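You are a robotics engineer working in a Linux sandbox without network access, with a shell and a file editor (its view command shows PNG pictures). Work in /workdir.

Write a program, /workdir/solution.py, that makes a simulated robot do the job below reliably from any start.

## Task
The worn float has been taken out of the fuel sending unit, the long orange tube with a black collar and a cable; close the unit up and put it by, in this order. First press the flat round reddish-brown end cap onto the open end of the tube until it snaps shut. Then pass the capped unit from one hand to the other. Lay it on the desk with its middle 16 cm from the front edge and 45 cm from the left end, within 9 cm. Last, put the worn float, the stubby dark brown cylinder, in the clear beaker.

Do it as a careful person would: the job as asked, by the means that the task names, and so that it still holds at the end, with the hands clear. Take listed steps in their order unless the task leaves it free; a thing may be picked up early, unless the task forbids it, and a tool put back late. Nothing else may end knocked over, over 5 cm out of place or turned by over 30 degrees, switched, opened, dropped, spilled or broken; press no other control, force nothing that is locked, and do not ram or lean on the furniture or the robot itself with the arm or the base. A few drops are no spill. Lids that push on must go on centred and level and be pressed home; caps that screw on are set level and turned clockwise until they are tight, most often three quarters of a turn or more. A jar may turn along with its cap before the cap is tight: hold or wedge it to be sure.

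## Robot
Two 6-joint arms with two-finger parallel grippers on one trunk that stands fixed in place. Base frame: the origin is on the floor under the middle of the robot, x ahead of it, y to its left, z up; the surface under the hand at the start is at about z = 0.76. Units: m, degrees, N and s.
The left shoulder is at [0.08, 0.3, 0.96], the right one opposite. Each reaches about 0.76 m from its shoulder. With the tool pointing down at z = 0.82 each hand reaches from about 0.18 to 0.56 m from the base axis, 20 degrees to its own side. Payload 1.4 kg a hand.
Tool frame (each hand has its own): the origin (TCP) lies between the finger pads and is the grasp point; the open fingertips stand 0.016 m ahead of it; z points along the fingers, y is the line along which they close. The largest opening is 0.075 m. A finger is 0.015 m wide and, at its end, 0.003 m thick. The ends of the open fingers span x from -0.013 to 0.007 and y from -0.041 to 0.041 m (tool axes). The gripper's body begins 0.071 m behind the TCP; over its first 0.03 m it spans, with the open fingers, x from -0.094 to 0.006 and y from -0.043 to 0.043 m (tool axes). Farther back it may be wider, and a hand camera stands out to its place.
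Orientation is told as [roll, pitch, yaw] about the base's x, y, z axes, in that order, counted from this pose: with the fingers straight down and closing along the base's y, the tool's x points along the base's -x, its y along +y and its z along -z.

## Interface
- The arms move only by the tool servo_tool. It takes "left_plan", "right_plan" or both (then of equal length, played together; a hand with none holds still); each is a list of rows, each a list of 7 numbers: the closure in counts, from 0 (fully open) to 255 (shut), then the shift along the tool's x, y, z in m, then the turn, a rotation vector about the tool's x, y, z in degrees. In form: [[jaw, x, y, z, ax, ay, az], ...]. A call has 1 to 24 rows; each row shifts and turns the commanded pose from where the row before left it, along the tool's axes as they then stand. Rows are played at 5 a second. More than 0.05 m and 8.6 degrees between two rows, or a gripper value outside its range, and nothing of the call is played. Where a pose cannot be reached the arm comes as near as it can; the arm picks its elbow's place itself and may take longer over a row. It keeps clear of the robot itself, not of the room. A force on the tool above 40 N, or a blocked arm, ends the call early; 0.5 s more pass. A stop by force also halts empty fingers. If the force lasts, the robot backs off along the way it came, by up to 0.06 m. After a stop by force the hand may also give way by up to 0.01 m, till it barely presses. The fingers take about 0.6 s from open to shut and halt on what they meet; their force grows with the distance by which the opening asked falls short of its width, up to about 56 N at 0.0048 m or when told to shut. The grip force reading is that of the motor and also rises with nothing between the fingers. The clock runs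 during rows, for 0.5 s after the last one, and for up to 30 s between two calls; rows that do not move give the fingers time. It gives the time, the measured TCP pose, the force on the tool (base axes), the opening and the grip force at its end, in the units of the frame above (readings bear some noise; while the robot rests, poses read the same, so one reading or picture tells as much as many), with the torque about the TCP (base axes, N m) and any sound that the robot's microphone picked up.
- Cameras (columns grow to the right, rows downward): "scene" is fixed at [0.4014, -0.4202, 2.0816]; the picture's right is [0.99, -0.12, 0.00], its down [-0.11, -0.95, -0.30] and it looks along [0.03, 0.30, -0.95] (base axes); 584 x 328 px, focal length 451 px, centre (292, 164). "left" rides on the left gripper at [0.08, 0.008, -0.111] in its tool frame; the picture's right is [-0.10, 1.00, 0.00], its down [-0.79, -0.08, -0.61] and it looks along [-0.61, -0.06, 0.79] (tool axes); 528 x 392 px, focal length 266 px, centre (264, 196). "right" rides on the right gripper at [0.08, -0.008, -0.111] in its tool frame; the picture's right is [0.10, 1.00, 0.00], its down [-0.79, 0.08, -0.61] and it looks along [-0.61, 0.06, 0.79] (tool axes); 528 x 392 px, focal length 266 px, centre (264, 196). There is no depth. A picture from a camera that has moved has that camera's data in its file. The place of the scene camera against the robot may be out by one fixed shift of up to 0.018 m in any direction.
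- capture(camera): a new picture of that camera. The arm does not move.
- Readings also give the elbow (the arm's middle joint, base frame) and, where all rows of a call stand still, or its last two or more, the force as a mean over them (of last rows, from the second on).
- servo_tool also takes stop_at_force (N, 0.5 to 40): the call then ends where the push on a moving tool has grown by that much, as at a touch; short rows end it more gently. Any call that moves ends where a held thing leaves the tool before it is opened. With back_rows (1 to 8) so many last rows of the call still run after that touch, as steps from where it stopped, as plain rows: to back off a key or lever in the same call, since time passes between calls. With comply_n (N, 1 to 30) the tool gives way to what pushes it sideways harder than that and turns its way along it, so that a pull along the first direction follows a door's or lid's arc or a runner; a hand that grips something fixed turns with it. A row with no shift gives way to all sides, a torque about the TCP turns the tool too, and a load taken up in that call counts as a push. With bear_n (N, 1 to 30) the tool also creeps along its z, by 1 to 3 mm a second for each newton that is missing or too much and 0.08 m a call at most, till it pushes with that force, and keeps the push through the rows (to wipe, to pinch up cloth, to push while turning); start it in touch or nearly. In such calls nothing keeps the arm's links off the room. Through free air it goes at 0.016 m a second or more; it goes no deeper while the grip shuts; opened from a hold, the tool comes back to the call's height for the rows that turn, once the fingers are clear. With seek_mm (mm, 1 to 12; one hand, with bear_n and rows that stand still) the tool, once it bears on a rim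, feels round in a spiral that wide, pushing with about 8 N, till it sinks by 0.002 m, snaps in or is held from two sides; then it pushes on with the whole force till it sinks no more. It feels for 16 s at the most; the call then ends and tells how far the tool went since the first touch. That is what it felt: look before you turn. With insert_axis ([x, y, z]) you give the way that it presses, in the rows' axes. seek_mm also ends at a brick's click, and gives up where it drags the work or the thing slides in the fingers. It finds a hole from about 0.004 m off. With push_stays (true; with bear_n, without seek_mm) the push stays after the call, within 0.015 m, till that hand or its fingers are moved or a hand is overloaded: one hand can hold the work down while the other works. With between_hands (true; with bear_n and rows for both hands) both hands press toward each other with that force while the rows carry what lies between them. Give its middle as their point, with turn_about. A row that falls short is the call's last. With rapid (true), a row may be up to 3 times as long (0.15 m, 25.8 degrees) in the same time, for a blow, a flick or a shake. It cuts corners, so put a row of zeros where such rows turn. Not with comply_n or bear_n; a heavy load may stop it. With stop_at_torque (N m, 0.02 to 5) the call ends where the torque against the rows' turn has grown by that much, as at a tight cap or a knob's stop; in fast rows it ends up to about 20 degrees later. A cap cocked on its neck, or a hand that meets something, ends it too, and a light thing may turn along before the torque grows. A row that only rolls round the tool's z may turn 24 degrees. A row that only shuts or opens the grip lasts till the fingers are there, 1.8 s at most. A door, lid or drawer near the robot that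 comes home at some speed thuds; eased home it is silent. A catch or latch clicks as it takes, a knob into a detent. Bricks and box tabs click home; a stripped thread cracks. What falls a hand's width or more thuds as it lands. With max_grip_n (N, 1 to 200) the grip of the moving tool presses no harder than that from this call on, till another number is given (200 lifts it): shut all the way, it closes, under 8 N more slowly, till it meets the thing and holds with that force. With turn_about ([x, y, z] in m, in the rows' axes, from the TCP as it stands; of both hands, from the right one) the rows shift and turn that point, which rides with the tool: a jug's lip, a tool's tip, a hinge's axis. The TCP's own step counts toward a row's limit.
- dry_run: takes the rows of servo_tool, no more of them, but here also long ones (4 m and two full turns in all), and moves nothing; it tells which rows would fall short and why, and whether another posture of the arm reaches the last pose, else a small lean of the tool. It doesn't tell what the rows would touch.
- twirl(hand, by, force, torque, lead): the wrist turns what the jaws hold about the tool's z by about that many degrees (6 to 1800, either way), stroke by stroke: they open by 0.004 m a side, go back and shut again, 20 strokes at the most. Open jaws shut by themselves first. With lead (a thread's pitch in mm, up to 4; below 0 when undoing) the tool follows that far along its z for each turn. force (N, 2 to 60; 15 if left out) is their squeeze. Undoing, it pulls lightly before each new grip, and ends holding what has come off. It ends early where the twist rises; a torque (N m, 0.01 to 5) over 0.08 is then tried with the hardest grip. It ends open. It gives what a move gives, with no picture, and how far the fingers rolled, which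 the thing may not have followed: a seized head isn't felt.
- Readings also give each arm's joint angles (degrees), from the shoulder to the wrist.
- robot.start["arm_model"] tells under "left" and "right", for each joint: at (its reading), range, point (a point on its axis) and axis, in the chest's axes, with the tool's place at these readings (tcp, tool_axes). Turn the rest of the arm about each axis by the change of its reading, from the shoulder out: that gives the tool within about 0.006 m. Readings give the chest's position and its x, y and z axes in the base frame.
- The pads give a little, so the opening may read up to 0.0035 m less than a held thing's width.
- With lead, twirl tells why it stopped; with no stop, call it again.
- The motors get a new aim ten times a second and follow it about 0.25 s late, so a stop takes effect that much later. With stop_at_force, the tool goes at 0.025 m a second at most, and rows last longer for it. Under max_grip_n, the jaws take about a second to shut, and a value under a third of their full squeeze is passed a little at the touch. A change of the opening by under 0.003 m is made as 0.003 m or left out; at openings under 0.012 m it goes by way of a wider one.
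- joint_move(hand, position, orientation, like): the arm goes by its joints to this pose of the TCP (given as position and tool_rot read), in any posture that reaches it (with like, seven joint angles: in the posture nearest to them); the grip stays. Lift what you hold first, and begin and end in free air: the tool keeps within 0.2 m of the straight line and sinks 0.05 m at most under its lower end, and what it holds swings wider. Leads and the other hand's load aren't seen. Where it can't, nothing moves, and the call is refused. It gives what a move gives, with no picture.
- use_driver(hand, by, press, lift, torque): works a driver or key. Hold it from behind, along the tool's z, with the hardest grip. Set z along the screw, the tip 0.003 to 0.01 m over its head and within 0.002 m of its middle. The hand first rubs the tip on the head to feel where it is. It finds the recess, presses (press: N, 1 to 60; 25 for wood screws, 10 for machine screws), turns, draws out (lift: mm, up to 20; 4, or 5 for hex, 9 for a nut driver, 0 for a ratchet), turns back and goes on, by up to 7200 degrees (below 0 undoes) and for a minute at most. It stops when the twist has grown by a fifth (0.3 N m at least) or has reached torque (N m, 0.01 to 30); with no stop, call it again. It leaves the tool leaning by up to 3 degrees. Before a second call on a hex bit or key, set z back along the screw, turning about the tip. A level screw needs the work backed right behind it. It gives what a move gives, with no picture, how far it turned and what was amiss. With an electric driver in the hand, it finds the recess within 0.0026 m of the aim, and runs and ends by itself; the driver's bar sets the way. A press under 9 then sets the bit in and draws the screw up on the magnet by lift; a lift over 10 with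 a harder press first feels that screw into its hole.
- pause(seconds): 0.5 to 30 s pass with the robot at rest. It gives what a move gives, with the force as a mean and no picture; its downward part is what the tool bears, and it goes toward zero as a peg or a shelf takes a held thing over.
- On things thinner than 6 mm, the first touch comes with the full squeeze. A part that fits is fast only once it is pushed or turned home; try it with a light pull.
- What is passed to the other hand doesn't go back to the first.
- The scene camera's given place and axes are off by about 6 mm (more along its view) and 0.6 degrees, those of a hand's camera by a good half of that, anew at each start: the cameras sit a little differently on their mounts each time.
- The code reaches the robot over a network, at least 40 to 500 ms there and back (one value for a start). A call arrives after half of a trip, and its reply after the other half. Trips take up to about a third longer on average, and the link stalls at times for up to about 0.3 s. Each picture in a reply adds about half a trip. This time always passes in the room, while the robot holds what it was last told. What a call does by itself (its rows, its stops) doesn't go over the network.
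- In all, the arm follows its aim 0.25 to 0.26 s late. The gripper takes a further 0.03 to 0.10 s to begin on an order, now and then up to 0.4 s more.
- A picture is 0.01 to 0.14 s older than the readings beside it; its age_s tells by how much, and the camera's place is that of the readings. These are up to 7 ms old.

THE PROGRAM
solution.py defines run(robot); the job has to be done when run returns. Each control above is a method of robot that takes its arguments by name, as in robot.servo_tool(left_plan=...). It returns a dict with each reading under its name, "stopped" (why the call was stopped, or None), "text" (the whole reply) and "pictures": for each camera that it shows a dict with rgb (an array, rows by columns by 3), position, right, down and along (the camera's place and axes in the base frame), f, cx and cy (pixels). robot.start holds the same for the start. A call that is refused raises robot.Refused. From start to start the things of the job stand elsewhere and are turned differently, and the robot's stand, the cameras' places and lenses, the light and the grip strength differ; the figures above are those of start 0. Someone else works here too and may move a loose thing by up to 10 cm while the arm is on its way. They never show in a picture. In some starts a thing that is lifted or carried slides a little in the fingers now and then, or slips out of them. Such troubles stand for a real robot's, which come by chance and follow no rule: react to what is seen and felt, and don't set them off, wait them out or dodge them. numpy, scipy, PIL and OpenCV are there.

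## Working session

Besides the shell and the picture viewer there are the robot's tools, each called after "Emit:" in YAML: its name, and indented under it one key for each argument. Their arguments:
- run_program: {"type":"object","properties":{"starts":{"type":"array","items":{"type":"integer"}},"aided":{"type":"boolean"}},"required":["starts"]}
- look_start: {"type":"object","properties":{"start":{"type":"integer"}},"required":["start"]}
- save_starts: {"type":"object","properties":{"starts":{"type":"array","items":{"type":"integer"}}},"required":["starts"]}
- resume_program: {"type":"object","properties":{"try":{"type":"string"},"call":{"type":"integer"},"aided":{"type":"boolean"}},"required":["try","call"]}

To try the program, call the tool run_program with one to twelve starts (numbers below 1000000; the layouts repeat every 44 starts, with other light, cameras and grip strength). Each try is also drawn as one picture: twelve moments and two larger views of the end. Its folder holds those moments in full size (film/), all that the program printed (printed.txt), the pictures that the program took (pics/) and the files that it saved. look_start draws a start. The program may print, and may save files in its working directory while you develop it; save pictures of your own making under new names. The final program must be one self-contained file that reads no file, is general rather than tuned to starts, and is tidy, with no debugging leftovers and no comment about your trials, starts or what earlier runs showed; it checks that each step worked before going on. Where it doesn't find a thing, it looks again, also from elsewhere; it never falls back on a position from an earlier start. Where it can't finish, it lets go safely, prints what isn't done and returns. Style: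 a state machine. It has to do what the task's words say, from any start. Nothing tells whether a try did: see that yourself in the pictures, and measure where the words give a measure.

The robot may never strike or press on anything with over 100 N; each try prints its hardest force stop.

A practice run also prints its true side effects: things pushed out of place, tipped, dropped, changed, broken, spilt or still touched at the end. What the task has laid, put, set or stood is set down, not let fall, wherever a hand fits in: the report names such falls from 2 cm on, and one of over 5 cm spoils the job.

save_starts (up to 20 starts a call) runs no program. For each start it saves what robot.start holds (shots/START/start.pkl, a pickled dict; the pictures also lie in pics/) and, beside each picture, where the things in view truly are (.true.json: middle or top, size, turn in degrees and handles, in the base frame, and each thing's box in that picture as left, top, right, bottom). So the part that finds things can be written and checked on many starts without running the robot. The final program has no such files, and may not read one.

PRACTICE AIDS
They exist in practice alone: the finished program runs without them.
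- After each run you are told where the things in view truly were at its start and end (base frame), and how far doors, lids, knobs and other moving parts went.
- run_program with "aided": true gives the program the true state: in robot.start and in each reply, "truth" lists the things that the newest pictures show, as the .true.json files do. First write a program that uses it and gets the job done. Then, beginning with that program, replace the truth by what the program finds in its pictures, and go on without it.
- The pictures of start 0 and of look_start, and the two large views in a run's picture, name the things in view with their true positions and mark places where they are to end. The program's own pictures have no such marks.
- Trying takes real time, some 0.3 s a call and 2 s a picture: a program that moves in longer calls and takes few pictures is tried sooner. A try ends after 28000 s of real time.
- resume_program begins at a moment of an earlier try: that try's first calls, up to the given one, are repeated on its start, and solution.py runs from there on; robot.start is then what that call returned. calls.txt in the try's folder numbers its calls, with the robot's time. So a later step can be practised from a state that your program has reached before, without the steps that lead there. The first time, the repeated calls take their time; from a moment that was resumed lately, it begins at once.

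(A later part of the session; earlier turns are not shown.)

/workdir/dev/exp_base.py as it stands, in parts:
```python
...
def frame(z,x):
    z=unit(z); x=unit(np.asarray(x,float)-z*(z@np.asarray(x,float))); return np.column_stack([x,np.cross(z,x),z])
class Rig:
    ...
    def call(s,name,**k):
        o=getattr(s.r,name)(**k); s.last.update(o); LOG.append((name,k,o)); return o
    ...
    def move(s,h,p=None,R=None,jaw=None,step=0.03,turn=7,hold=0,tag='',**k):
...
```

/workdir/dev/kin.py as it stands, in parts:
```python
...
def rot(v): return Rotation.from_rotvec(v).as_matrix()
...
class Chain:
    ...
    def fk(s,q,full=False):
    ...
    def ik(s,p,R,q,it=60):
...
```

View /workdir/v/m.png

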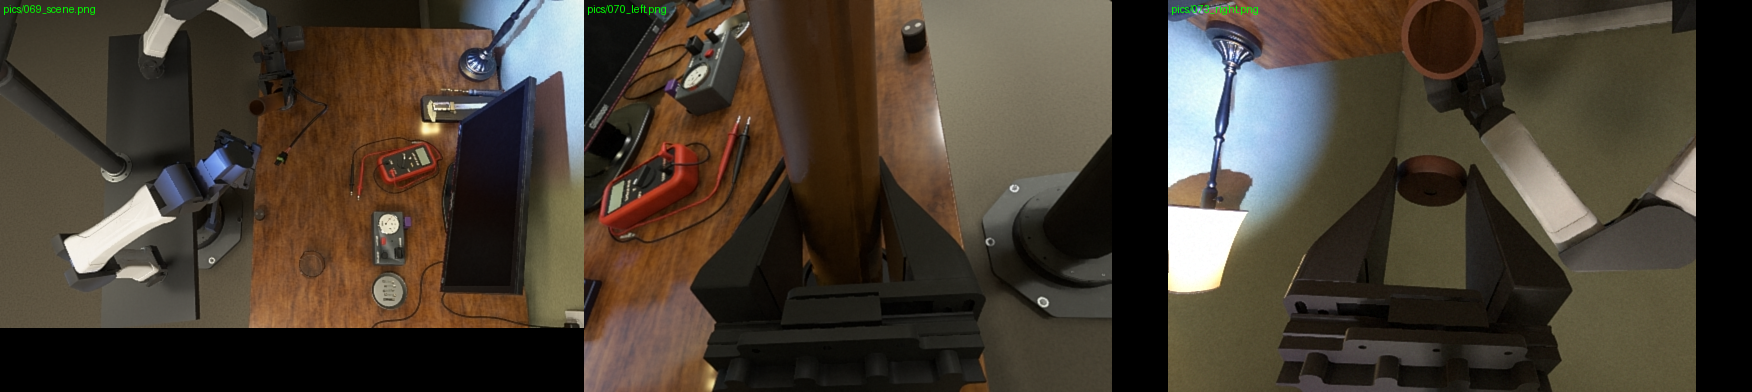

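```bash
cd /workdir && ls && ls dev runs && cat dev/kin.py dev/vis.py dev/exp_base.py
```

```text
dev
pics
runs
shots
solution.py
start0
v
dev:
common.py
e1.py
e2.py
e3.py
e4.py
e5.py
exp_base.py
feat.py
kin.py
mont.py
reach.py
t_mate.py
t_size.py
table.py
table2.py
vis.py

runs:
004_start21
005_start0
006_start0
007_start0
008_start0
009_start0
010_start0
import numpy as np
from scipy.spatial.transform import Rotation
DOWN = np.diag([-1.0, 1.0, -1.0])
def rot(v): return Rotation.from_rotvec(v).as_matrix()
def rotvec(R): return Rotation.from_matrix(R).as_rotvec()
def from_rpy(r): return Rotation.from_euler('xyz', r, degrees=True).as_matrix() @ DOWN
def to_rpy(R): return Rotation.from_matrix(R @ DOWN.T).as_euler('xyz', degrees=True)
def unit(v):
    v=np.asarray(v,float); return v/np.linalg.norm(v)
def rod(a,t):
    K=np.array([[0,-a[2],a[1]],[a[2],0,-a[0]],[-a[1],a[0],0]])
    return np.eye(3)+np.sin(t)*K+(1-np.cos(t))*K@K
class Chain:
    USED=[0,1,3,4,5,6]
    def __init__(s,start,side):
        m=start['arm_model'][side]; C=np.array(start['chest axes']).T; c=np.array(start['chest position'])
        s.q0=np.radians(m['at'])[s.USED]; s.lim=np.radians(m['range'])[s.USED]
        s.pt=np.array(m['point'])[s.USED]@C.T+c; s.ax=np.array([unit(C@a) for a in np.array(m['axis'])[s.USED]])
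        s.p0=C@m['tcp']+c; s.R0=C@np.array(m['tool_axes']).T
    def fk(s,q,full=False):
        R=np.eye(3);t=np.zeros(3);P=[];A=[]
        for p,a,d in zip(s.pt,s.ax,q-s.q0):
            P.append(R@p+t);A.append(R@a)
            Q=rod(a,d); t=t+R@(p-Q@p); R=R@Q
        p=R@s.p0+t; R=R@s.R0
        if full:
            P=np.array(P);A=np.array(A)
            return p,R,np.vstack([np.cross(A,p-P).T,A.T]),P
        return p,R
    def ik(s,p,R,q,it=60):
        q=q.copy()
        for _ in range(it):
            pp,RR,J,_=s.fk(q,True)
            e=np.r_[p-pp,0.2*rotvec(R@RR.T)]; J=J*np.array([1,1,1,.2,.2,.2])[:,None]
            if np.linalg.norm(e)<1e-4: break
            dq=np.linalg.solve(J.T@J+1e-5*np.eye(6),J.T@e); dq*=min(1,0.4/np.abs(dq).max())
            q=np.clip(q+dq,s.lim[:,0],s.lim[:,1])
        return q,np.linalg.norm(e)
import cv2
from scipy import ndimage


def norm_rows(v):
    return v / (np.linalg.norm(v, axis=-1, keepdims=True) + 1e-12)


def sample(image, px):
    """Bilinear samples of an image at pixels of any array shape."""
    flat = px.reshape(-1, 2).astype(np.float32) - 0.5
    count = len(flat)
    flat = np.concatenate([flat, np.zeros((-count % 1024, 2), np.float32)]).reshape(-1, 1024, 2)
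    out = cv2.remap(image, flat, None, cv2.INTER_LINEAR, borderMode=cv2.BORDER_REPLICATE)
    return out.reshape((-1,) + image.shape[2:])[:count].reshape(px.shape[:-1] + image.shape[2:])


class View:
    """A picture with its camera."""

    def __init__(self, picture):
        self.rgb = np.asarray(picture["rgb"], np.float32)
        self.origin = np.array(picture["position"], float)
        self.axes = np.column_stack([picture["right"], picture["down"], picture["along"]])
        self.f = float(picture["f"])
        self.centre = np.array([picture["cx"], picture["cy"]], float)
        self.free = np.zeros(self.rgb.shape[:2], np.float32)
        self.free[3:-3, 3:-3] = 1
        red, green, blue = np.log(cv2.GaussianBlur(self.rgb, (0, 0), 0.7) + 8).transpose(2, 0, 1)
        self.tone = np.dstack([(red + green + blue) / 3, 2 * (red - green), 1.5 * (green - blue)])
        self.tensors = {}

    def project(self, points):
        local = (points - self.origin) @ self.axes
        return self.centre + self.f * local[..., :2] / np.maximum(local[..., 2:], 1e-3)

    def rays(self, px):
        px = np.asarray(px, float)
        return norm_rows(np.concatenate([(px - self.centre) / self.f, np.ones_like(px[..., :1])], -1) @ self.axes.T)

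    def on_level(self, px, z):
        rays = self.rays(px)
        return self.origin + rays * (z - self.origin[2]) / np.minimum(rays[..., 2:], -1e-3)

    def curve(self, points, tangents):
        px = self.project(points)
        along = norm_rows(self.project(points + 1e-4 * tangents) - px)
        return px, np.stack([along[..., 1], -along[..., 0]], -1)

    def edge_strength(self, px, normals, blur):
        if blur not in self.tensors:
            smooth = cv2.GaussianBlur(self.tone, (0, 0), blur)
            gx, gy = (cv2.Sobel(smooth, -1, *d, scale=np.hypot(blur, 1) / 8) for d in ((1, 0), (0, 1)))
            self.tensors[blur] = np.dstack([(gx * gx).sum(2), (gx * gy).sum(2), (gy * gy).sum(2), self.free])
        xx, xy, yy, free = np.moveaxis(sample(self.tensors[blur], px), -1, 0)
        nx, ny = normals[..., 0], normals[..., 1]
        across = np.maximum(xx * nx * nx + 2 * xy * nx * ny + yy * ny * ny, 0)
        edge = np.maximum(np.sqrt(across) - np.sqrt(np.maximum(xx + yy - across, 0)), 0)
        return edge / (edge + 0.08), free


class Cylinder:
    """Outline of a cylinder, placed by the middle of its visible end face and its axis into the body."""

    def __init__(self, radius, length, flare=0.0, rings=(), far_end=True, side_points=6):
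        self.radius, self.length, self.flare, self.rings = radius, length, flare, rings
        self.far_end, self.side_points = far_end, side_points

    def outline(self, eye, face, axis):
        face, axis = face[..., None, :], axis[..., None, :]
        offset = eye - face
        depth = (offset * axis).sum(-1, keepdims=True)
        offset = offset - axis * depth
        distance = np.linalg.norm(offset, axis=-1, keepdims=True) + 1e-9
        e1 = offset / distance
        e2 = np.cross(axis, e1)
        limb = np.arccos(np.clip((self.radius + self.flare * depth) / distance, -0.999, 0.999))
        parts = []

        def arc(middle, radius, angle):
            parts.append((middle + radius * (np.cos(angle) * e1 + np.sin(angle) * e2),
                          np.cos(angle) * e2 - np.sin(angle) * e1))

        arc(face, self.radius, np.linspace(0, 2 * np.pi, 48, endpoint=False)[:, None])
        steps = (np.arange(self.side_points)[:, None] + 0.5) / self.side_points * self.length
        for sign in (1, -1):
            outward = np.cos(limb) * e1 + sign * np.sin(limb) * e2
            line = face + self.radius * outward + steps * (axis + self.flare * outward)
            parts.append((line, np.broadcast_to(-sign * (axis + self.flare * outward), line.shape)))
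        if self.far_end:
            arc(face + self.length * axis, self.radius + self.flare * self.length,
                limb * np.linspace(-0.97, 0.97, 30)[:, None])
        for radius, height, count in self.rings:
            arc(face - height * axis, radius, np.linspace(0, 2 * np.pi, count, endpoint=False)[:, None])
        return tuple(np.concatenate(part, -2) for part in zip(*parts))


def outline_score(view, curves, blur):
    edge, free = view.edge_strength(*view.curve(*curves), blur)
    return (edge * free + 0.2 * (1 - free)).mean(-1)


def search(score, spread, rounds=(4, 3, 3, 2, 2, 1.4, 1.4, 1, 1, 0.7, 0.7), count=400):
    """Cross-entropy search for the parameters (about zero) that maximise score(parameters, blur)."""
    rng = np.random.default_rng(0)
    spread = np.asarray(spread, float)
    trials = rng.normal(size=(6 * count, len(spread))) * spread
    trials[0] = 0
    for blur in rounds:
        values = score(trials, blur) - 0.002 * ((trials / spread) ** 2).sum(1)
        best = trials[np.argsort(-values)[:count // 12]]
        steps = rng.multivariate_normal(0 * spread, np.cov(best.T) + np.diag((0.01 * spread) ** 2), count)
        trials = np.vstack([best, best[(len(best) * rng.random(count) ** 2).astype(int)] + 0.6 * steps])
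    return best[0]


def refine(view, curves_of, guess, spread):
    """Pull a model onto the nearest edges. Gives its parameters and the share of its outline that lies on one."""
    params, spread = np.array(guess, float), np.asarray(spread, float)
    offsets = np.arange(-4, 4.01, 0.25)
    nudges = np.diag(spread * 1e-3)
    for reach in (2.0, 1.5, 1.2, 1.0):
        px, normals = view.curve(*curves_of(params))
        sideways = normals[:, None, None, ::-1] * [1, -1] * np.array([-1.0, 0, 1])[:, None]
        profile = sample(view.rgb, px[:, None, None] + offsets[:, None, None] * normals[:, None, None] + sideways)
        slope = ndimage.gaussian_filter1d(profile.mean(2), 2.6, axis=1, order=1, mode="nearest") * 4
        slope = np.linalg.norm(slope - 0.5 * slope.mean(-1, keepdims=True), axis=-1)
        left, mid, right = slope[:, :-2], slope[:, 1:-1], slope[:, 2:]
        merit = mid * (mid >= left) * (mid > right) * np.exp(-0.5 * (offsets[1:-1] / reach) ** 2)
        pick = (np.arange(len(px)), merit.argmax(1))
        gap = offsets[1:-1][pick[1]] + 0.125 * np.clip(
            (right - left)[pick] / np.maximum((2 * mid - left - right)[pick], 1e-6), -1, 1)
        free = sample(view.free, px) > 0.99
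        trust = free * (merit[pick] > 0) * mid[pick] ** 2 / (mid[pick] ** 2 + 3.0 ** 2)
        jacobian = ((view.project(curves_of(params + nudges)[0]) - px) * normals).sum(-1).T * 1e3
        step = np.zeros(len(params))
        for _ in range(5):
            miss = gap - jacobian @ step
            weight = trust / (1 + (miss / (0.6 * reach)) ** 2) ** 2
            step = np.linalg.solve(jacobian.T * weight @ jacobian + 0.5 * np.eye(len(params)),
                                   jacobian.T @ (weight * gap) - 0.5 * params / spread)
        params += step * spread
    return params, float(((np.abs(miss) < 0.8) & (trust > 0.25)).sum() / max(free.sum(), 0.3 * len(free)))


def fit_cylinder(view, shape, face, axis, shift, lean):
    """Find a cylinder within about `shift` (m) and `lean` (degrees) of a guess: face, axis, support."""
    e1 = unit(np.cross(axis, np.eye(3)[np.argmin(np.abs(axis))]))
    across = np.array([e1, np.cross(axis, e1)])
    spread = np.r_[np.ones(3) * shift, np.radians([lean, lean])]

    def placed(params):
        return face + params[..., :3], norm_rows(axis + params[..., 3:] @ across)

    def curves_of(params):
        return shape.outline(view.origin, *placed(params))

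    params = search(lambda trials, blur: outline_score(view, curves_of(trials), blur), spread)
    params, support = refine(view, curves_of, params, spread)
    return (*placed(params), support)
import pickle
np.set_printoptions(precision=4,suppress=True,linewidth=200)
LOG=[]
def frame(z,x):
    z=unit(z); x=unit(np.asarray(x,float)-z*(z@np.asarray(x,float))); return np.column_stack([x,np.cross(z,x),z])
class Rig:
    def __init__(s,robot):
        s.r=robot; s.last=dict(robot.start); s.cmd={h:s.pose(h) for h in('left','right')}
        s.jaw={h:(0 if s.last[h+'_grip_width']>0.07 else 255) for h in('left','right')}
        LOG.append(('start',None,robot.start)); s.ch={h:Chain(START,h) for h in('left','right')}
    def pose(s,h): return np.array(s.last[h+'_position']),from_rpy(s.last[h+'_tool_rot'])
    def call(s,name,**k):
        o=getattr(s.r,name)(**k); s.last.update(o); LOG.append((name,k,o)); return o
    def show(s,h,tag=''):
        p,R=s.pose(h); c,C=s.cmd[h]; L=s.last
        ch=s.ch[h]; q=np.radians(L[h+'_joint angles'])[ch.USED]; dq=np.degrees(ch.ik(c,C,q)[0]-ch.ik(p,R,q)[0]).round(1)
        print(f"{tag} t={L['clock']} {h} p={p} dp={((p-c)*1000).round(1)} dR={np.degrees(rotvec(R@C.T)).round(1)} F={L[h+'_contact_force']} T={L[h+'_torque']} w={L[h+'_grip_width']} g={L[h+'_finger_force']} q={L[h+'_joint angles']} dq={dq} {[l for l in L['text'].splitlines() if not l.startswith(('left_','right_','chest','clock','left joints','right joints'))]}")
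    def move(s,h,p=None,R=None,jaw=None,step=0.03,turn=7,hold=0,tag='',**k):
        c,C=s.cmd[h]; p=c if p is None else np.array(p,float); R=C if R is None else R
        if jaw is not None: s.jaw[h]=jaw
        w=rotvec(C.T@R); n=int(max(1,np.ceil(np.linalg.norm(p-c)/step),np.ceil(np.degrees(np.linalg.norm(w))/turn)))
        rows=[[s.jaw[h],*map(float,(C@rot(w*i/n)).T@(p-c)/n),*map(float,np.degrees(w/n))] for i in range(n)]+[[s.jaw[h],0,0,0,0,0,0]]*hold
        for i in range(0,len(rows),24):
            o=s.call('servo_tool',**{h+'_plan':rows[i:i+24]},**k)
            if o['stopped']: break
        s.cmd[h]=(p,R); s.show(h,tag)
        if o['stopped']: s.cmd[h]=s.pose(h)
        return o
    def cap(s,c): return s.call('capture',camera=c)
def truth(o):
    t=o['truth']; t=t['things'] if isinstance(t,dict) else t
    return {x['name']:x for x in t}
def run(robot):
    try: main(robot)
    finally: pickle.dump(LOG,open('log.pkl','wb'))
def ray(c,u,v): return unit(c['along']+c['right']*(u-c['cx'])/c['f']+c['down']*(v-c['cy'])/c['f'])
def goto(g,h,p,R=None,n=2,**k):
    p=np.array(p,float); R=g.cmd[h][1] if R is None else R
    g.move(h,p,R,**k)
    for i in range(n):
        q,Q=g.pose(h)
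        if np.linalg.norm(q-p)<0.001: break
        g.move(h,g.cmd[h][0]+(p-q),R@Q.T@g.cmd[h][1],tag='  fix'); print('     err',(g.pose(h)[0]-p)*1000)
import cv2
def proj(c,p):
    d=np.array(p)-c['position']; return np.array([c['cx']+c['f']*d@c['right']/(d@c['along']),c['cy']+c['f']*d@c['down']/(d@c['along'])])
def seen(g,h,guess,z):
    o=g.cap(h); c=o['pictures'][h]
    im=cv2.GaussianBlur(c['rgb'].astype(np.float32),(0,0),1.2)+4; R,G,B=im[...,0],im[...,1],im[...,2]
    m=((np.log(R*B/G/G)>0.12)&(np.log(R/G)>0.35)).astype(np.uint8); m=cv2.morphologyEx(m,cv2.MORPH_OPEN,np.ones((5,5)))
    n,l,st,ce=cv2.connectedComponentsWithStats(m); k=min((i for i in range(1,n) if st[i,4]>800),key=lambda i:np.linalg.norm(ce[i]-proj(c,guess)))
    r=ray(c,*ce[k]); p=c['position']+r*(z-c['position'][2])/r[2]; print('seen',p,st[k]); return p
def say(g):
    T=truth(g.cap('scene'))
    for n in('fuel sending unit','sender end cap','sender connector'): print('   TRUE',T.get(n))
    return T
START={'arm_model': {'left': {'at': [-0.3, 26.67, 0.0, 93.37, 59.91, 90.38, -0.34], 'range': [[-148.0, 173.0], [-88.0, 118.0], [0.0, 0.0], [2.0, 175.0], [-88.0, 88.0], [2.0, 178.0], [-118.0, 118.0]], 'point': [[0.06, 0.3, -0.0409], [0.08, 0.3001, 0.0], [0.08, 0.3001, 0.0], [0.1985, 0.3007, 0.2359], [0.4406, 0.302, 0.1652], [0.4802, 0.3022, 0.0912], [0.4407, 0.3023, 0.0559]], 'axis': [[0.0, 0.0, -1.0], [-0.0053, 1.0, 0.0], [0.0, 0.0, 0.0], [-0.0053, 1.0, 0.0], [-0.0053, 1.0, 0.0], [1.0, 0.0053, 0.0008], [-0.0008, -0.0067, 1.0]], 'slides': [False, False, False, False, False, False, False], 'tcp': [0.3968, 0.3031, -0.0751], 'tool_axes': [[-1.0, 0.0006, -0.0008], [0.0006, 1.0, 0.0067], [0.0008, 0.0067, -1.0]]}, 'right': {'at': [-0.27, 26.78, 0.0, 93.42, 59.94, 90.42, -0.34], 'range': [[-148.0, 173.0], [-88.0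, 118.0], [0.0, 0.0], [2.0, 175.0], [-88.0, 88.0], [2.0, 178.0], [-118.0, 118.0]], 'point': [[0.06, -0.3, -0.0409], [0.08, -0.3001, 0.0], [0.08, -0.3001, 0.0], [0.199, -0.3006, 0.2357], [0.4409, -0.3018, 0.1643], [0.4802, -0.302, 0.0901], [0.4406, -0.3021, 0.055]], 'axis': [[0.0, 0.0, 1.0], [0.0047, 1.0, 0.0], [0.0, 0.0, 0.0], [0.0047, 1.0, 0.0], [0.0047, 1.0, 0.0], [-1.0, 0.0047, 0.0027], [-0.0027, -0.0074, -1.0]], 'slides': [False, False, False, False, False, False, False], 'tcp': [0.3962, -0.3031, -0.0759], 'tool_axes': [[-1.0, -0.0011, 0.0027], [-0.0012, 1.0, -0.0074], [-0.0027, -0.0074, -1.0]]}}, 'chest axes': [[1.0, 0.0, 0.0], [0.0, 1.0, 0.0], [0.0, 0.0, 1.0]], 'chest position': [0.0001, -0.0, 0.9598]}
```

```bash
cd /workdir && cat dev/e4.py dev/e5.py dev/common.py dev/reach.py; grep ID runs/010_start0/printed.txt | head -60
```

```text
CAP=Cylinder(0.0202,0.0098,0.21,rings=[(0.0039,0.0008,12)],side_points=3)
TUBE=Cylinder(0.0223,0.14,rings=[(0.0185,0,36)],far_end=False,side_points=30)
def turn_to(a,b):
    w=np.cross(a,b); return rot(unit(w)*np.arctan2(np.linalg.norm(w),a@b))
def main(robot):
    g=Rig(robot)
    ct,at=np.array([-.0153,0,.0172]),unit([.39,.02,.92]); e,ea=np.array([.371,.060,.9935]),unit([.19,.865,-.465])
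    def look():
        nonlocal ct,at,e,ea
        v=View(g.cap('right')['pictures']['right']); p,R=g.pose('right')
        c,ca,s=fit_cylinder(v,CAP,p+R@ct,R@at,0.001,1); e,ea,s2=fit_cylinder(v,TUBE,e,ea,0.002,2)
        ct,at=R.T@(c-p),R.T@ca; F=frame(ca,R[:,0]); rim=c+ca*0.0098
        print('LOOK cap',(ct*1e3).round(1),np.degrees(np.arcsin(at[:2])).round(1),round(s,2),'off',(F.T@(e-rim)*1e3).round(1),np.degrees(F.T@ea)[:2].round(1),round(s2,2))
        return p,R,rim,ca
    for gap in(0.02,0.012,0.008,0.005,0.005,0.004):
        p,R,rim,ca=look(); Q=turn_to(ca,ea); d=e-ea*gap-Q@(rim-p)-p
        g.move('right',g.cmd['right'][0]+d,Q@g.cmd['right'][1],step=0.01,turn=3,hold=1)
    look(); say(g); g.show('left')
    for F in(6,15,25):
        o=g.call('servo_tool',right_plan=[[255,0,0,0,0,0,0]]*12,bear_n=F,insert_axis=list(at)); g.show('right'); g.show('left'); look()
    say(g)
    g.move('right',jaw=0); g.cap('right'); say(g)
CAP=Cylinder(0.0202,0.0098,0.21,rings=[(0.0039,0.0008,12)],side_points=3)
TUBE=Cylinder(0.0223,0.14,rings=[(0.0185,0,36)],far_end=False,side_points=30)
def main(robot):
    g=Rig(robot)
    g.move('left',[0.45,0.22,0.90])
    ar=np.radians(60);e=np.radians(65);u=np.array([-np.cos(ar)*np.cos(e),-np.sin(ar)*np.cos(e),np.sin(e)]); E=np.array([.47,.2,.765])+0.383*u
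    R=frame(-u,[0,0,-1])@rot([0,-np.radians(21),0]); L=rot(u*np.radians(30))@frame(np.cross(np.cross(u,[0,0,-1]),u),u)
    g.move('right',[0.34,-0.12,1.15],R)
    g.move('left',[0.40,0.2,0.96],from_rpy([0,0,70]))
    g.move('left',E-0.19*u+[0,0,0.04],L); say(g)
    for i in range(8): g.move('left',g.cmd['left'][0]+[0,0,-0.007],hold=1)
    say(g); g.cap('left')
    g.move('right',E+0.06*u+[0,-0.1,0],R); g.move('right',E+0.06*u,R); g.cap('right')
    ch=g.ch['right']; q=ch.ik(*g.cmd['right'],np.radians(g.last['right_joint angles'])[ch.USED])[0]
    for s in [1]*8+[-1]*10+[1]*10:
        q=q+s*np.radians([.2,.2,-.2,.2,.2,.2]); g.move('right',*ch.fk(q),tag='ID'); g.cap('right')
import pickle,time,glob,json
np.set_printoptions(precision=1,suppress=True,linewidth=200)
def caps(run,cam=None):
    L=pickle.load(open(glob.glob(f'/workdir/runs/{run:03d}_*/log.pkl')[0],'rb')); last={}; out=[]
    for n,k,o in L:
        last.update(o)
        if n=='capture' and cam in(None,k['camera']): out.append((o['pictures'][k['camera']],dict(last)))
    return out
def draw(v,curves,box=(180,0,350,220),k=3,gamma=0.6):
    im=cv2.resize(((v.rgb[box[1]:box[3],box[0]:box[2],::-1]/255)**gamma*255).astype(np.uint8),None,fx=k,fy=k,interpolation=cv2.INTER_CUBIC)
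    for P,col in zip(curves,[(0,255,0),(255,255,0),(255,0,255),(0,255,255),(255,255,255)]*9):
        for p in (v.project(np.array(P).reshape(-1,3))-box[:2])*k:
            if np.abs(p).max()<1e5: cv2.circle(im,(int(p[0]),int(p[1])),1,col,-1)
    return im
def sheet(tiles,cols,name='m'):
    h=max(t.shape[0] for t in tiles);w=max(t.shape[1] for t in tiles)
    W=np.zeros((h*((len(tiles)+cols-1)//cols),w*cols,3),np.uint8)
    for i,t in enumerate(tiles): W[i//cols*h:i//cols*h+t.shape[0],i%cols*w:i%cols*w+t.shape[1]]=t
    cv2.imwrite(f'/workdir/v/{name}.png',W)
from kin import *
import pickle
np.set_printoptions(precision=3,suppress=True,linewidth=200)
d0=pickle.load(open('../shots/0/start.pkl','rb'))
CH={s:Chain(d0,s) for s in('left','right')}
def frame(z,x):
    z=unit(z); x=unit(np.asarray(x,float)-z*(z@np.asarray(x,float))); return np.column_stack([x,np.cross(z,x),z])
def t(side,p,R):
    c=CH[side]; q,e=c.ik(np.array(p),R,c.q0,200); return np.degrees(q).round(0),round(e,4)
if __name__=='__main__':
  for a in(45,60,75,90):
    for E in([0.33,0.05,0.95],[0.36,0.08,0.96],[0.32,0.12,0.96]):
        for el in(0,20):
            ar=np.radians(a);e=np.radians(el);u=np.array([-np.cos(ar)*np.cos(e),-np.sin(ar)*np.cos(e),np.sin(e)])
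            print(a,E,el,t('left',E-0.2*u,frame(np.cross(np.cross(u,[0,0,-1]),u),u)),t('right',E,frame(-u,[0,0,-1])),t('right',E+0.06*u,frame(-u,[0,0,-1])))
ID t=73.6 right p=[0.3741 0.0372 1.1618] dp=[-1.5 -1.6 -3.7] dR=[-0.   0.5  0.5] F=[-6.3, -5.4, -9.2] T=[0.05, -0.08, 0.01] w=0.0403 g=50.4 q=[43.8, 25.4, 0.0, 37.7, 72.7, 77.9, -11.5] dq=[ 0.3  1.4 -3.1  1.3  0.8  0.3] []
ID t=75.0 right p=[0.3737 0.0393 1.1608] dp=[-1.1 -0.3 -3.8] dR=[-0.2  0.8  0.3] F=[5.5, 4.4, 6.6] T=[-0.08, 0.1, -0.06] w=0.0403 g=50.0 q=[44.0, 26.7, 0.0, 35.6, 74.0, 78.2, -11.1] dq=[ 0.1  0.3 -1.2  0.2  0.6  0. ] []
ID t=76.2 right p=[0.3732 0.0401 1.157 ] dp=[-0.8 -0.4 -6.6] dR=[-0.4  0.9  0.4] F=[5.6, 4.2, 5.8] T=[-0.04, 0.05, 0.03] w=0.0403 g=50.7 q=[44.2, 26.6, 0.0, 36.6, 73.6, 78.3, -11.0] dq=[ 0.2  0.6 -2.4  0.8  0.7  0.2] []
ID t=77.4 right p=[0.3712 0.0398 1.1593] dp=[-2.  -1.6 -3.4] dR=[-0.3  0.9  0.3] F=[-2.4, -2.8, -5.2] T=[0.02, -0.02, 0.08] w=0.0403 g=50.0 q=[44.4, 27.1, 0.0, 34.9, 74.8, 78.6, -10.6] dq=[ 0.2  0.5 -1.3 -0.   0.6  0. ] []
ID t=78.6 right p=[0.3709 0.0403 1.16  ] dp=[-1.5 -2.  -1.7] dR=[-0.   0.7  0.3] F=[3.8, 1.9, 3.9] T=[-0.07, 0.08, 0.09] w=0.0403 g=49.9 q=[44.5, 27.0, 0.0, 34.9, 74.7, 78.7, -10.6] dq=[ 0.3  0.6 -1.2  0.1  0.8  0.2] []
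ID t=79.9 right p=[0.3708 0.0417 1.1557] dp=[-0.8 -1.5 -5.1] dR=[-0.2  0.9  0.5] F=[-2.4, -1.5, -3.1] T=[-0.02, -0.03, 0.03] w=0.04 g=50.1 q=[44.7, 27.0, 0.0, 36.0, 74.2, 78.7, -10.5] dq=[ 0.4  0.8 -2.4  0.8  0.9  0.3] []
ID t=81.1 right p=[0.3694 0.0424 1.1563] dp=[-1.4 -1.6 -3.5] dR=[-0.1  0.8  0.3] F=[1.8, 1.3, 0.7] T=[0.05, -0.03, 0.09] w=0.04 g=50.1 q=[44.9, 27.3, 0.0, 35.2, 74.7, 79.1, -10.1] dq=[ 0.3  0.8 -2.   0.5  0.8  0.1] []
ID t=82.3 right p=[0.3678 0.0438 1.1561] dp=[-2.2 -1.1 -2.8] dR=[0.1 0.6 0.5] F=[2.8, 1.1, 3.8] T=[0.0, 0.06, 0.07] w=0.04 g=49.2 q=[45.2, 27.2, 0.0, 35.3, 74.6, 79.2, -10.0] dq=[ 0.2  1.1 -2.4  0.9  0.8  0.2] []
ID t=83.5 right p=[0.368  0.0439 1.1559] dp=[-2.8 -0.1 -3.9] dR=[-0.2  0.8  0.3] F=[-6.3, -5.6, -7.7] T=[0.02, -0.05, 0.07] w=0.04 g=49.8 q=[45.2, 27.3, 0.0, 35.1, 74.7, 79.2, -10.0] dq=[-0.   0.7 -1.9  0.5  0.5 -0.1] []
ID t=84.8 right p=[0.3695 0.0429 1.1594] dp=[-2.1 -0.3 -1.4] dR=[0.  0.7 0.2] F=[4.0, 4.6, 6.9] T=[-0.11, 0.09, -0.1] w=0.04 g=49.5 q=[45.0, 27.5, 0.0, 34.3, 75.0, 79.1, -10.0] dq=[ 0.   0.3 -0.6 -0.1  0.5 -0.2] []
ID t=86.0 right p=[0.3697 0.0428 1.1593] dp=[-2.7  0.5 -2.4] dR=[-0.1  0.8  0. ] F=[-5.0, -3.0, -7.0] T=[0.02, -0.09, -0.05] w=0.04 g=49.8 q=[44.9, 27.6, 0.0, 34.0, 75.2, 79.1, -10.0] dq=[-0.2  0.1 -0.5 -0.2  0.3 -0.4] []
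ID t=87.2 right p=[0.3712 0.0429 1.1573] dp=[-2.   1.5 -5.4] dR=[-0.2  0.8 -0.1] F=[2.4, 2.3, 3.7] T=[-0.05, 0.02, -0.07] w=0.04 g=49.5 q=[44.8, 26.8, 0.0, 36.0, 73.7, 79.1, -10.1] dq=[-0.2  0.7 -2.4  1.1  0.1 -0.6] []
ID t=88.4 right p=[0.372  0.0422 1.1574] dp=[-2.   1.7 -6.2] dR=[-0.4  1.  -0.3] F=[2.2, 2.1, 2.9] T=[0.0, 0.01, -0.06] w=0.04 g=49.2 q=[44.7, 26.9, 0.0, 36.0, 73.7, 79.1, -10.1] dq=[-0.3  0.2 -1.6  0.5 -0.1 -0.7] []
ID t=89.6 right p=[0.3728 0.0407 1.1589] dp=[-2.   1.1 -5.7] dR=[-0.6  1.  -0.1] F=[-4.8, -2.3, -7.9] T=[0.04, -0.02, -0.06] w=0.04 g=49.3 q=[44.4, 27.0, 0.0, 35.5, 74.1, 78.9, -10.5] dq=[-0.2 -0.2 -0.7 -0.2 -0.  -0.5] []
ID t=90.8 right p=[0.3738 0.0393 1.1602] dp=[-1.8  0.5 -5.3] dR=[-0.5  1.  -0.3] F=[-0.8, 0.0, -1.2] T=[0.01, 0.01, -0.05] w=0.04 g=49.7 q=[44.2, 27.0, 0.0, 35.1, 74.3, 78.8, -10.6] dq=[-0.2 -0.  -0.9 -0.1 -0.1 -0.6] []
ID t=92.1 right p=[0.3744 0.039  1.1596] dp=[-2.   1.1 -6.9] dR=[-0.8  1.1 -0.2] F=[0.2, 0.2, -0.9] T=[0.0, 0.0, -0.06] w=0.04 g=49.7 q=[44.1, 26.8, 0.0, 35.6, 74.0, 78.6, -10.9] dq=[-0.3 -0.3 -0.6 -0.4 -0.2 -0.5] []
ID t=93.3 right p=[0.3758 0.0379 1.1598] dp=[-1.4  0.9 -7.6] dR=[-0.6  1.2 -0.2] F=[3.5, 3.5, 5.1] T=[-0.02, 0.01, -0.03] w=0.04 g=49.6 q=[43.7, 26.4, 0.0, 36.5, 73.3, 78.2, -11.1] dq=[-0.1  0.1 -1.7  0.4  0.1 -0.5] []
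ID t=94.4 right p=[0.3763 0.0375 1.1597] dp=[-1.6  1.4 -8.7] dR=[-0.8  1.5 -0.2] F=[-0.6, 0.6, -0.8] T=[0.0, 0.02, -0.05] w=0.04 g=49.2 q=[43.6, 26.4, 0.0, 36.4, 73.4, 78.1, -11.2] dq=[-0.2 -0.3 -1.  -0.1 -0.1 -0.6] []
ID t=95.6 right p=[0.3762 0.0377 1.1596] dp=[-1.   0.7 -7.8] dR=[-0.7  1.3 -0.2] F=[-2.6, -2.3, -4.1] T=[0.04, -0.07, -0.05] w=0.04 g=49.0 q=[43.7, 26.4, 0.0, 36.4, 73.4, 78.1, -11.2] dq=[-0.1 -0.1 -1.3  0.1  0.1 -0.5] []
ID t=97.1 right p=[0.3742 0.0386 1.1605] dp=[-2.2  0.7 -6. ] dR=[-0.4  0.9  0. ] F=[3.9, 3.2, 4.1] T=[-0.03, 0.03, 0.08] w=0.04 g=49.5 q=[43.9, 26.1, 0.0, 36.7, 73.2, 78.2, -11.1] dq=[-0.1  0.6 -2.2  0.7  0.2 -0.4] []
ID t=98.3 right p=[0.373  0.0378 1.1624] dp=[-2.6 -1.  -3.1] dR=[-0.3  0.9  0.2] F=[-1.1, -1.1, -1.8] T=[0.05, -0.01, 0.01] w=0.04 g=49.0 q=[43.9, 26.7, 0.0, 35.2, 74.4, 78.2, -11.1] dq=[ 0.   0.1 -0.6 -0.4  0.5 -0.1] []
ID t=99.5 right p=[0.3726 0.0385 1.1622] dp=[-2.2 -1.1 -2.4] dR=[-0.2  0.7  0.3] F=[1.7, 1.1, 1.6] T=[-0.02, 0.02, 0.07] w=0.04 g=49.1 q=[44.1, 26.6, 0.0, 35.3, 74.3, 78.2, -11.1] dq=[ 0.1  0.4 -0.9 -0.1  0.5  0. ] []
ID t=100.7 right p=[0.3717 0.0392 1.1594] dp=[-2.3 -1.3 -4.2] dR=[-0.4  0.9  0.2] F=[-5.7, -8.0, -9.0] T=[0.08, -0.09, 0.14] w=0.04 g=49.0 q=[44.3, 26.6, 0.0, 35.8, 74.2, 78.6, -10.8] dq=[ 0.1  0.5 -1.5  0.1  0.5 -0. ] []
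ID t=101.8 right p=[0.3707 0.0401 1.1599] dp=[-2.5 -1.3 -2.8] dR=[-0.1  0.7  0.3] F=[0.0, -0.2, 0.1] T=[-0.03, 0.04, 0.07] w=0.04 g=48.9 q=[44.5, 26.6, 0.0, 35.8, 74.2, 78.6, -10.6] dq=[ 0.1  0.8 -1.8  0.4  0.6  0. ] []
ID t=103.0 right p=[0.3701 0.0413 1.1581] dp=[-2.3 -1.  -3.6] dR=[-0.2  0.8  0.2] F=[-6.3, -6.3, -9.4] T=[0.06, -0.08, -0.05] w=0.04 g=48.9 q=[44.8, 26.6, 0.0, 36.1, 74.1, 78.9, -10.3] dq=[ 0.1  0.9 -2.1  0.6  0.5 -0.1] []
ID t=104.5 right p=[0.37   0.0417 1.1578] dp=[-1.6 -1.5 -3. ] dR=[-0.   0.6  0.3] F=[-4.1, -4.2, -5.0] T=[0.06, -0.02, 0.0] w=0.04 g=49.3 q=[44.8, 26.6, 0.0, 36.2, 74.0, 78.9, -10.3] dq=[ 0.2  1.1 -2.5  0.9  0.7  0.1] []
ID t=105.7 right p=[0.3683 0.0419 1.1579] dp=[-2.5 -2.1 -1.9] dR=[-0.1  0.4  0.2] F=[-2.4, -3.4, -4.1] T=[0.04, -0.02, 0.02] w=0.04 g=49.1 q=[45.1, 26.7, 0.0, 35.8, 74.4, 79.5, -10.1] dq=[ 0.1  1.4 -2.7  0.9  0.3  0.1] []
ID t=106.8 right p=[0.3678 0.0429 1.1575] dp=[-2.2 -2.  -1.4] dR=[0.  0.1 0.3] F=[2.0, 0.7, 2.4] T=[-0.03, 0.01, 0.09] w=0.04 g=49.5 q=[45.3, 26.6, 0.0, 36.1, 74.2, 79.6, -10.0] dq=[ 0.1  1.6 -3.1  1.3  0.4  0.2] []
```

```bash
cd /workdir && cat > dev/e6.py <<'EOF'
def main(robot):
    g=Rig(robot); f=open('id.txt','w')
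    g.show=lambda *a,**k:None
    h='right'; ch=g.ch[h]
    def rec(tag):
        L=g.last; p,R=g.pose(h); q=np.radians(L[h+'_joint angles'])[ch.USED]; qc=ch.ik(*g.cmd[h],q)[0]
        J=ch.fk(q,True)[2]; tau=J.T@np.r_[L[h+'_contact_force'],L[h+'_torque']]
        print(tag,L['clock'],'dp',((p-g.cmd[h][0])*1e3).round(1),'q',np.degrees(q).round(1),'dq',np.degrees(qc-q).round(2),'tau',tau.round(2),file=f)
    for pose in (None,1):
        if pose:
            ar=np.radians(60);e=np.radians(55);u=np.array([-np.cos(ar)*np.cos(e),-np.sin(ar)*np.cos(e),np.sin(e)])
            g.move(h,[0.35,0.0,1.08],frame(-u,[0,0,-1])@rot([0,-np.radians(21),0]))
        for i in range(4): g.move(h); rec('zero')
        for i in range(3): g.call('pause',seconds=0.5); rec('pause')
        q=ch.ik(*g.cmd[h],np.radians(g.last[h+'_joint angles'])[ch.USED])[0]
        for s in [1]*10+[-1]*14+[1]*14:
            q=q+s*np.radians([.2,-.2,-.2,.2,.2,.2]); g.move(h,*ch.fk(q)); rec('step%+d'%s)
        for i in range(3): g.call('pause',seconds=0.5); rec('pause')
        for i in range(4): g.move(h,hold=5); rec('zero5')
EOF
cat dev/kin.py dev/vis.py dev/exp_base.py dev/e6.py > solution.py
```

```text
(no output)
```

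Emit:
run_program:
  starts: [0]
  aided: true

```text
start 0: the program ran to its end; ended at 110 s after 105 calls; force stops 0; side effects: none; picture: runs/011_start0/film.png
truly, at the start (base frame, m): fuel sending unit middle [0.51, 0.187, 0.794], turned -166.0 degrees; desk front top [0.438, -0.315, 0.76], turned -97.0 degrees; old sender float middle [0.344, -0.159, 0.775], turned 79.0 degrees; lab beaker middle [0.477, -0.319, 0.807], turned -64.0 degrees; sender connector middle [0.409, 0.159, 0.767], turned 60.0 degrees; connector latch middle [0.391, 0.151, 0.767], turned to -0.0 degrees (shut 0.0, open 14.0); sender end cap middle [0.467, -0.067, 0.765], turned -97.0 degrees; sender cable middle [0.561, 0.098, 0.782]; fuse holder cap middle [0.682, -0.315, 0.821], turned -97.0 degrees; tester switch middle [0.686, -0.275, 0.814], turned to -10.0 degrees (shut -10.0, open 10.0); fuel gauge tester middle [0.716, -0.267, 0.795], turned -97.0 degrees; fuse dish middle [0.689, -0.41, 0.77], turned -97.0 degrees; smoked five amp fuse middle [0.686, -0.432, 0.767], turned -97.0 degrees; test probe middle [0.631, -0.074, 0.768], turned 101.0 degrees; test probe middle [0.656, -0.085, 0.768], turned 97.0 degrees; tester battery middle [0.764, -0.227, 0.796], turned -97.0 degrees
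truly, at the end (base frame, m): fuel sending unit middle [0.51, 0.187, 0.794], turned -166.0 degrees; desk front top [0.438, -0.315, 0.76], turned -97.0 degrees; old sender float middle [0.344, -0.159, 0.775], turned 79.0 degrees; lab beaker middle [0.477, -0.319, 0.807], turned -64.0 degrees; sender connector middle [0.409, 0.159, 0.767], turned 60.0 degrees; connector latch middle [0.391, 0.151, 0.767], turned to -0.0 degrees (shut 0.0, open 14.0); sender cable middle [0.561, 0.098, 0.782]; sender end cap middle [0.467, -0.067, 0.765], turned -97.0 degrees
truly, parts that move: connector latch turns from 0 (shut) to 14 (open) degrees: -0 at the start, -0 to -0 on the way, -0 at the end; tester switch turns from -10 (shut) to 10 (open) degrees: -10 at the start, -10 to -10 on the way, -10 at the end
```

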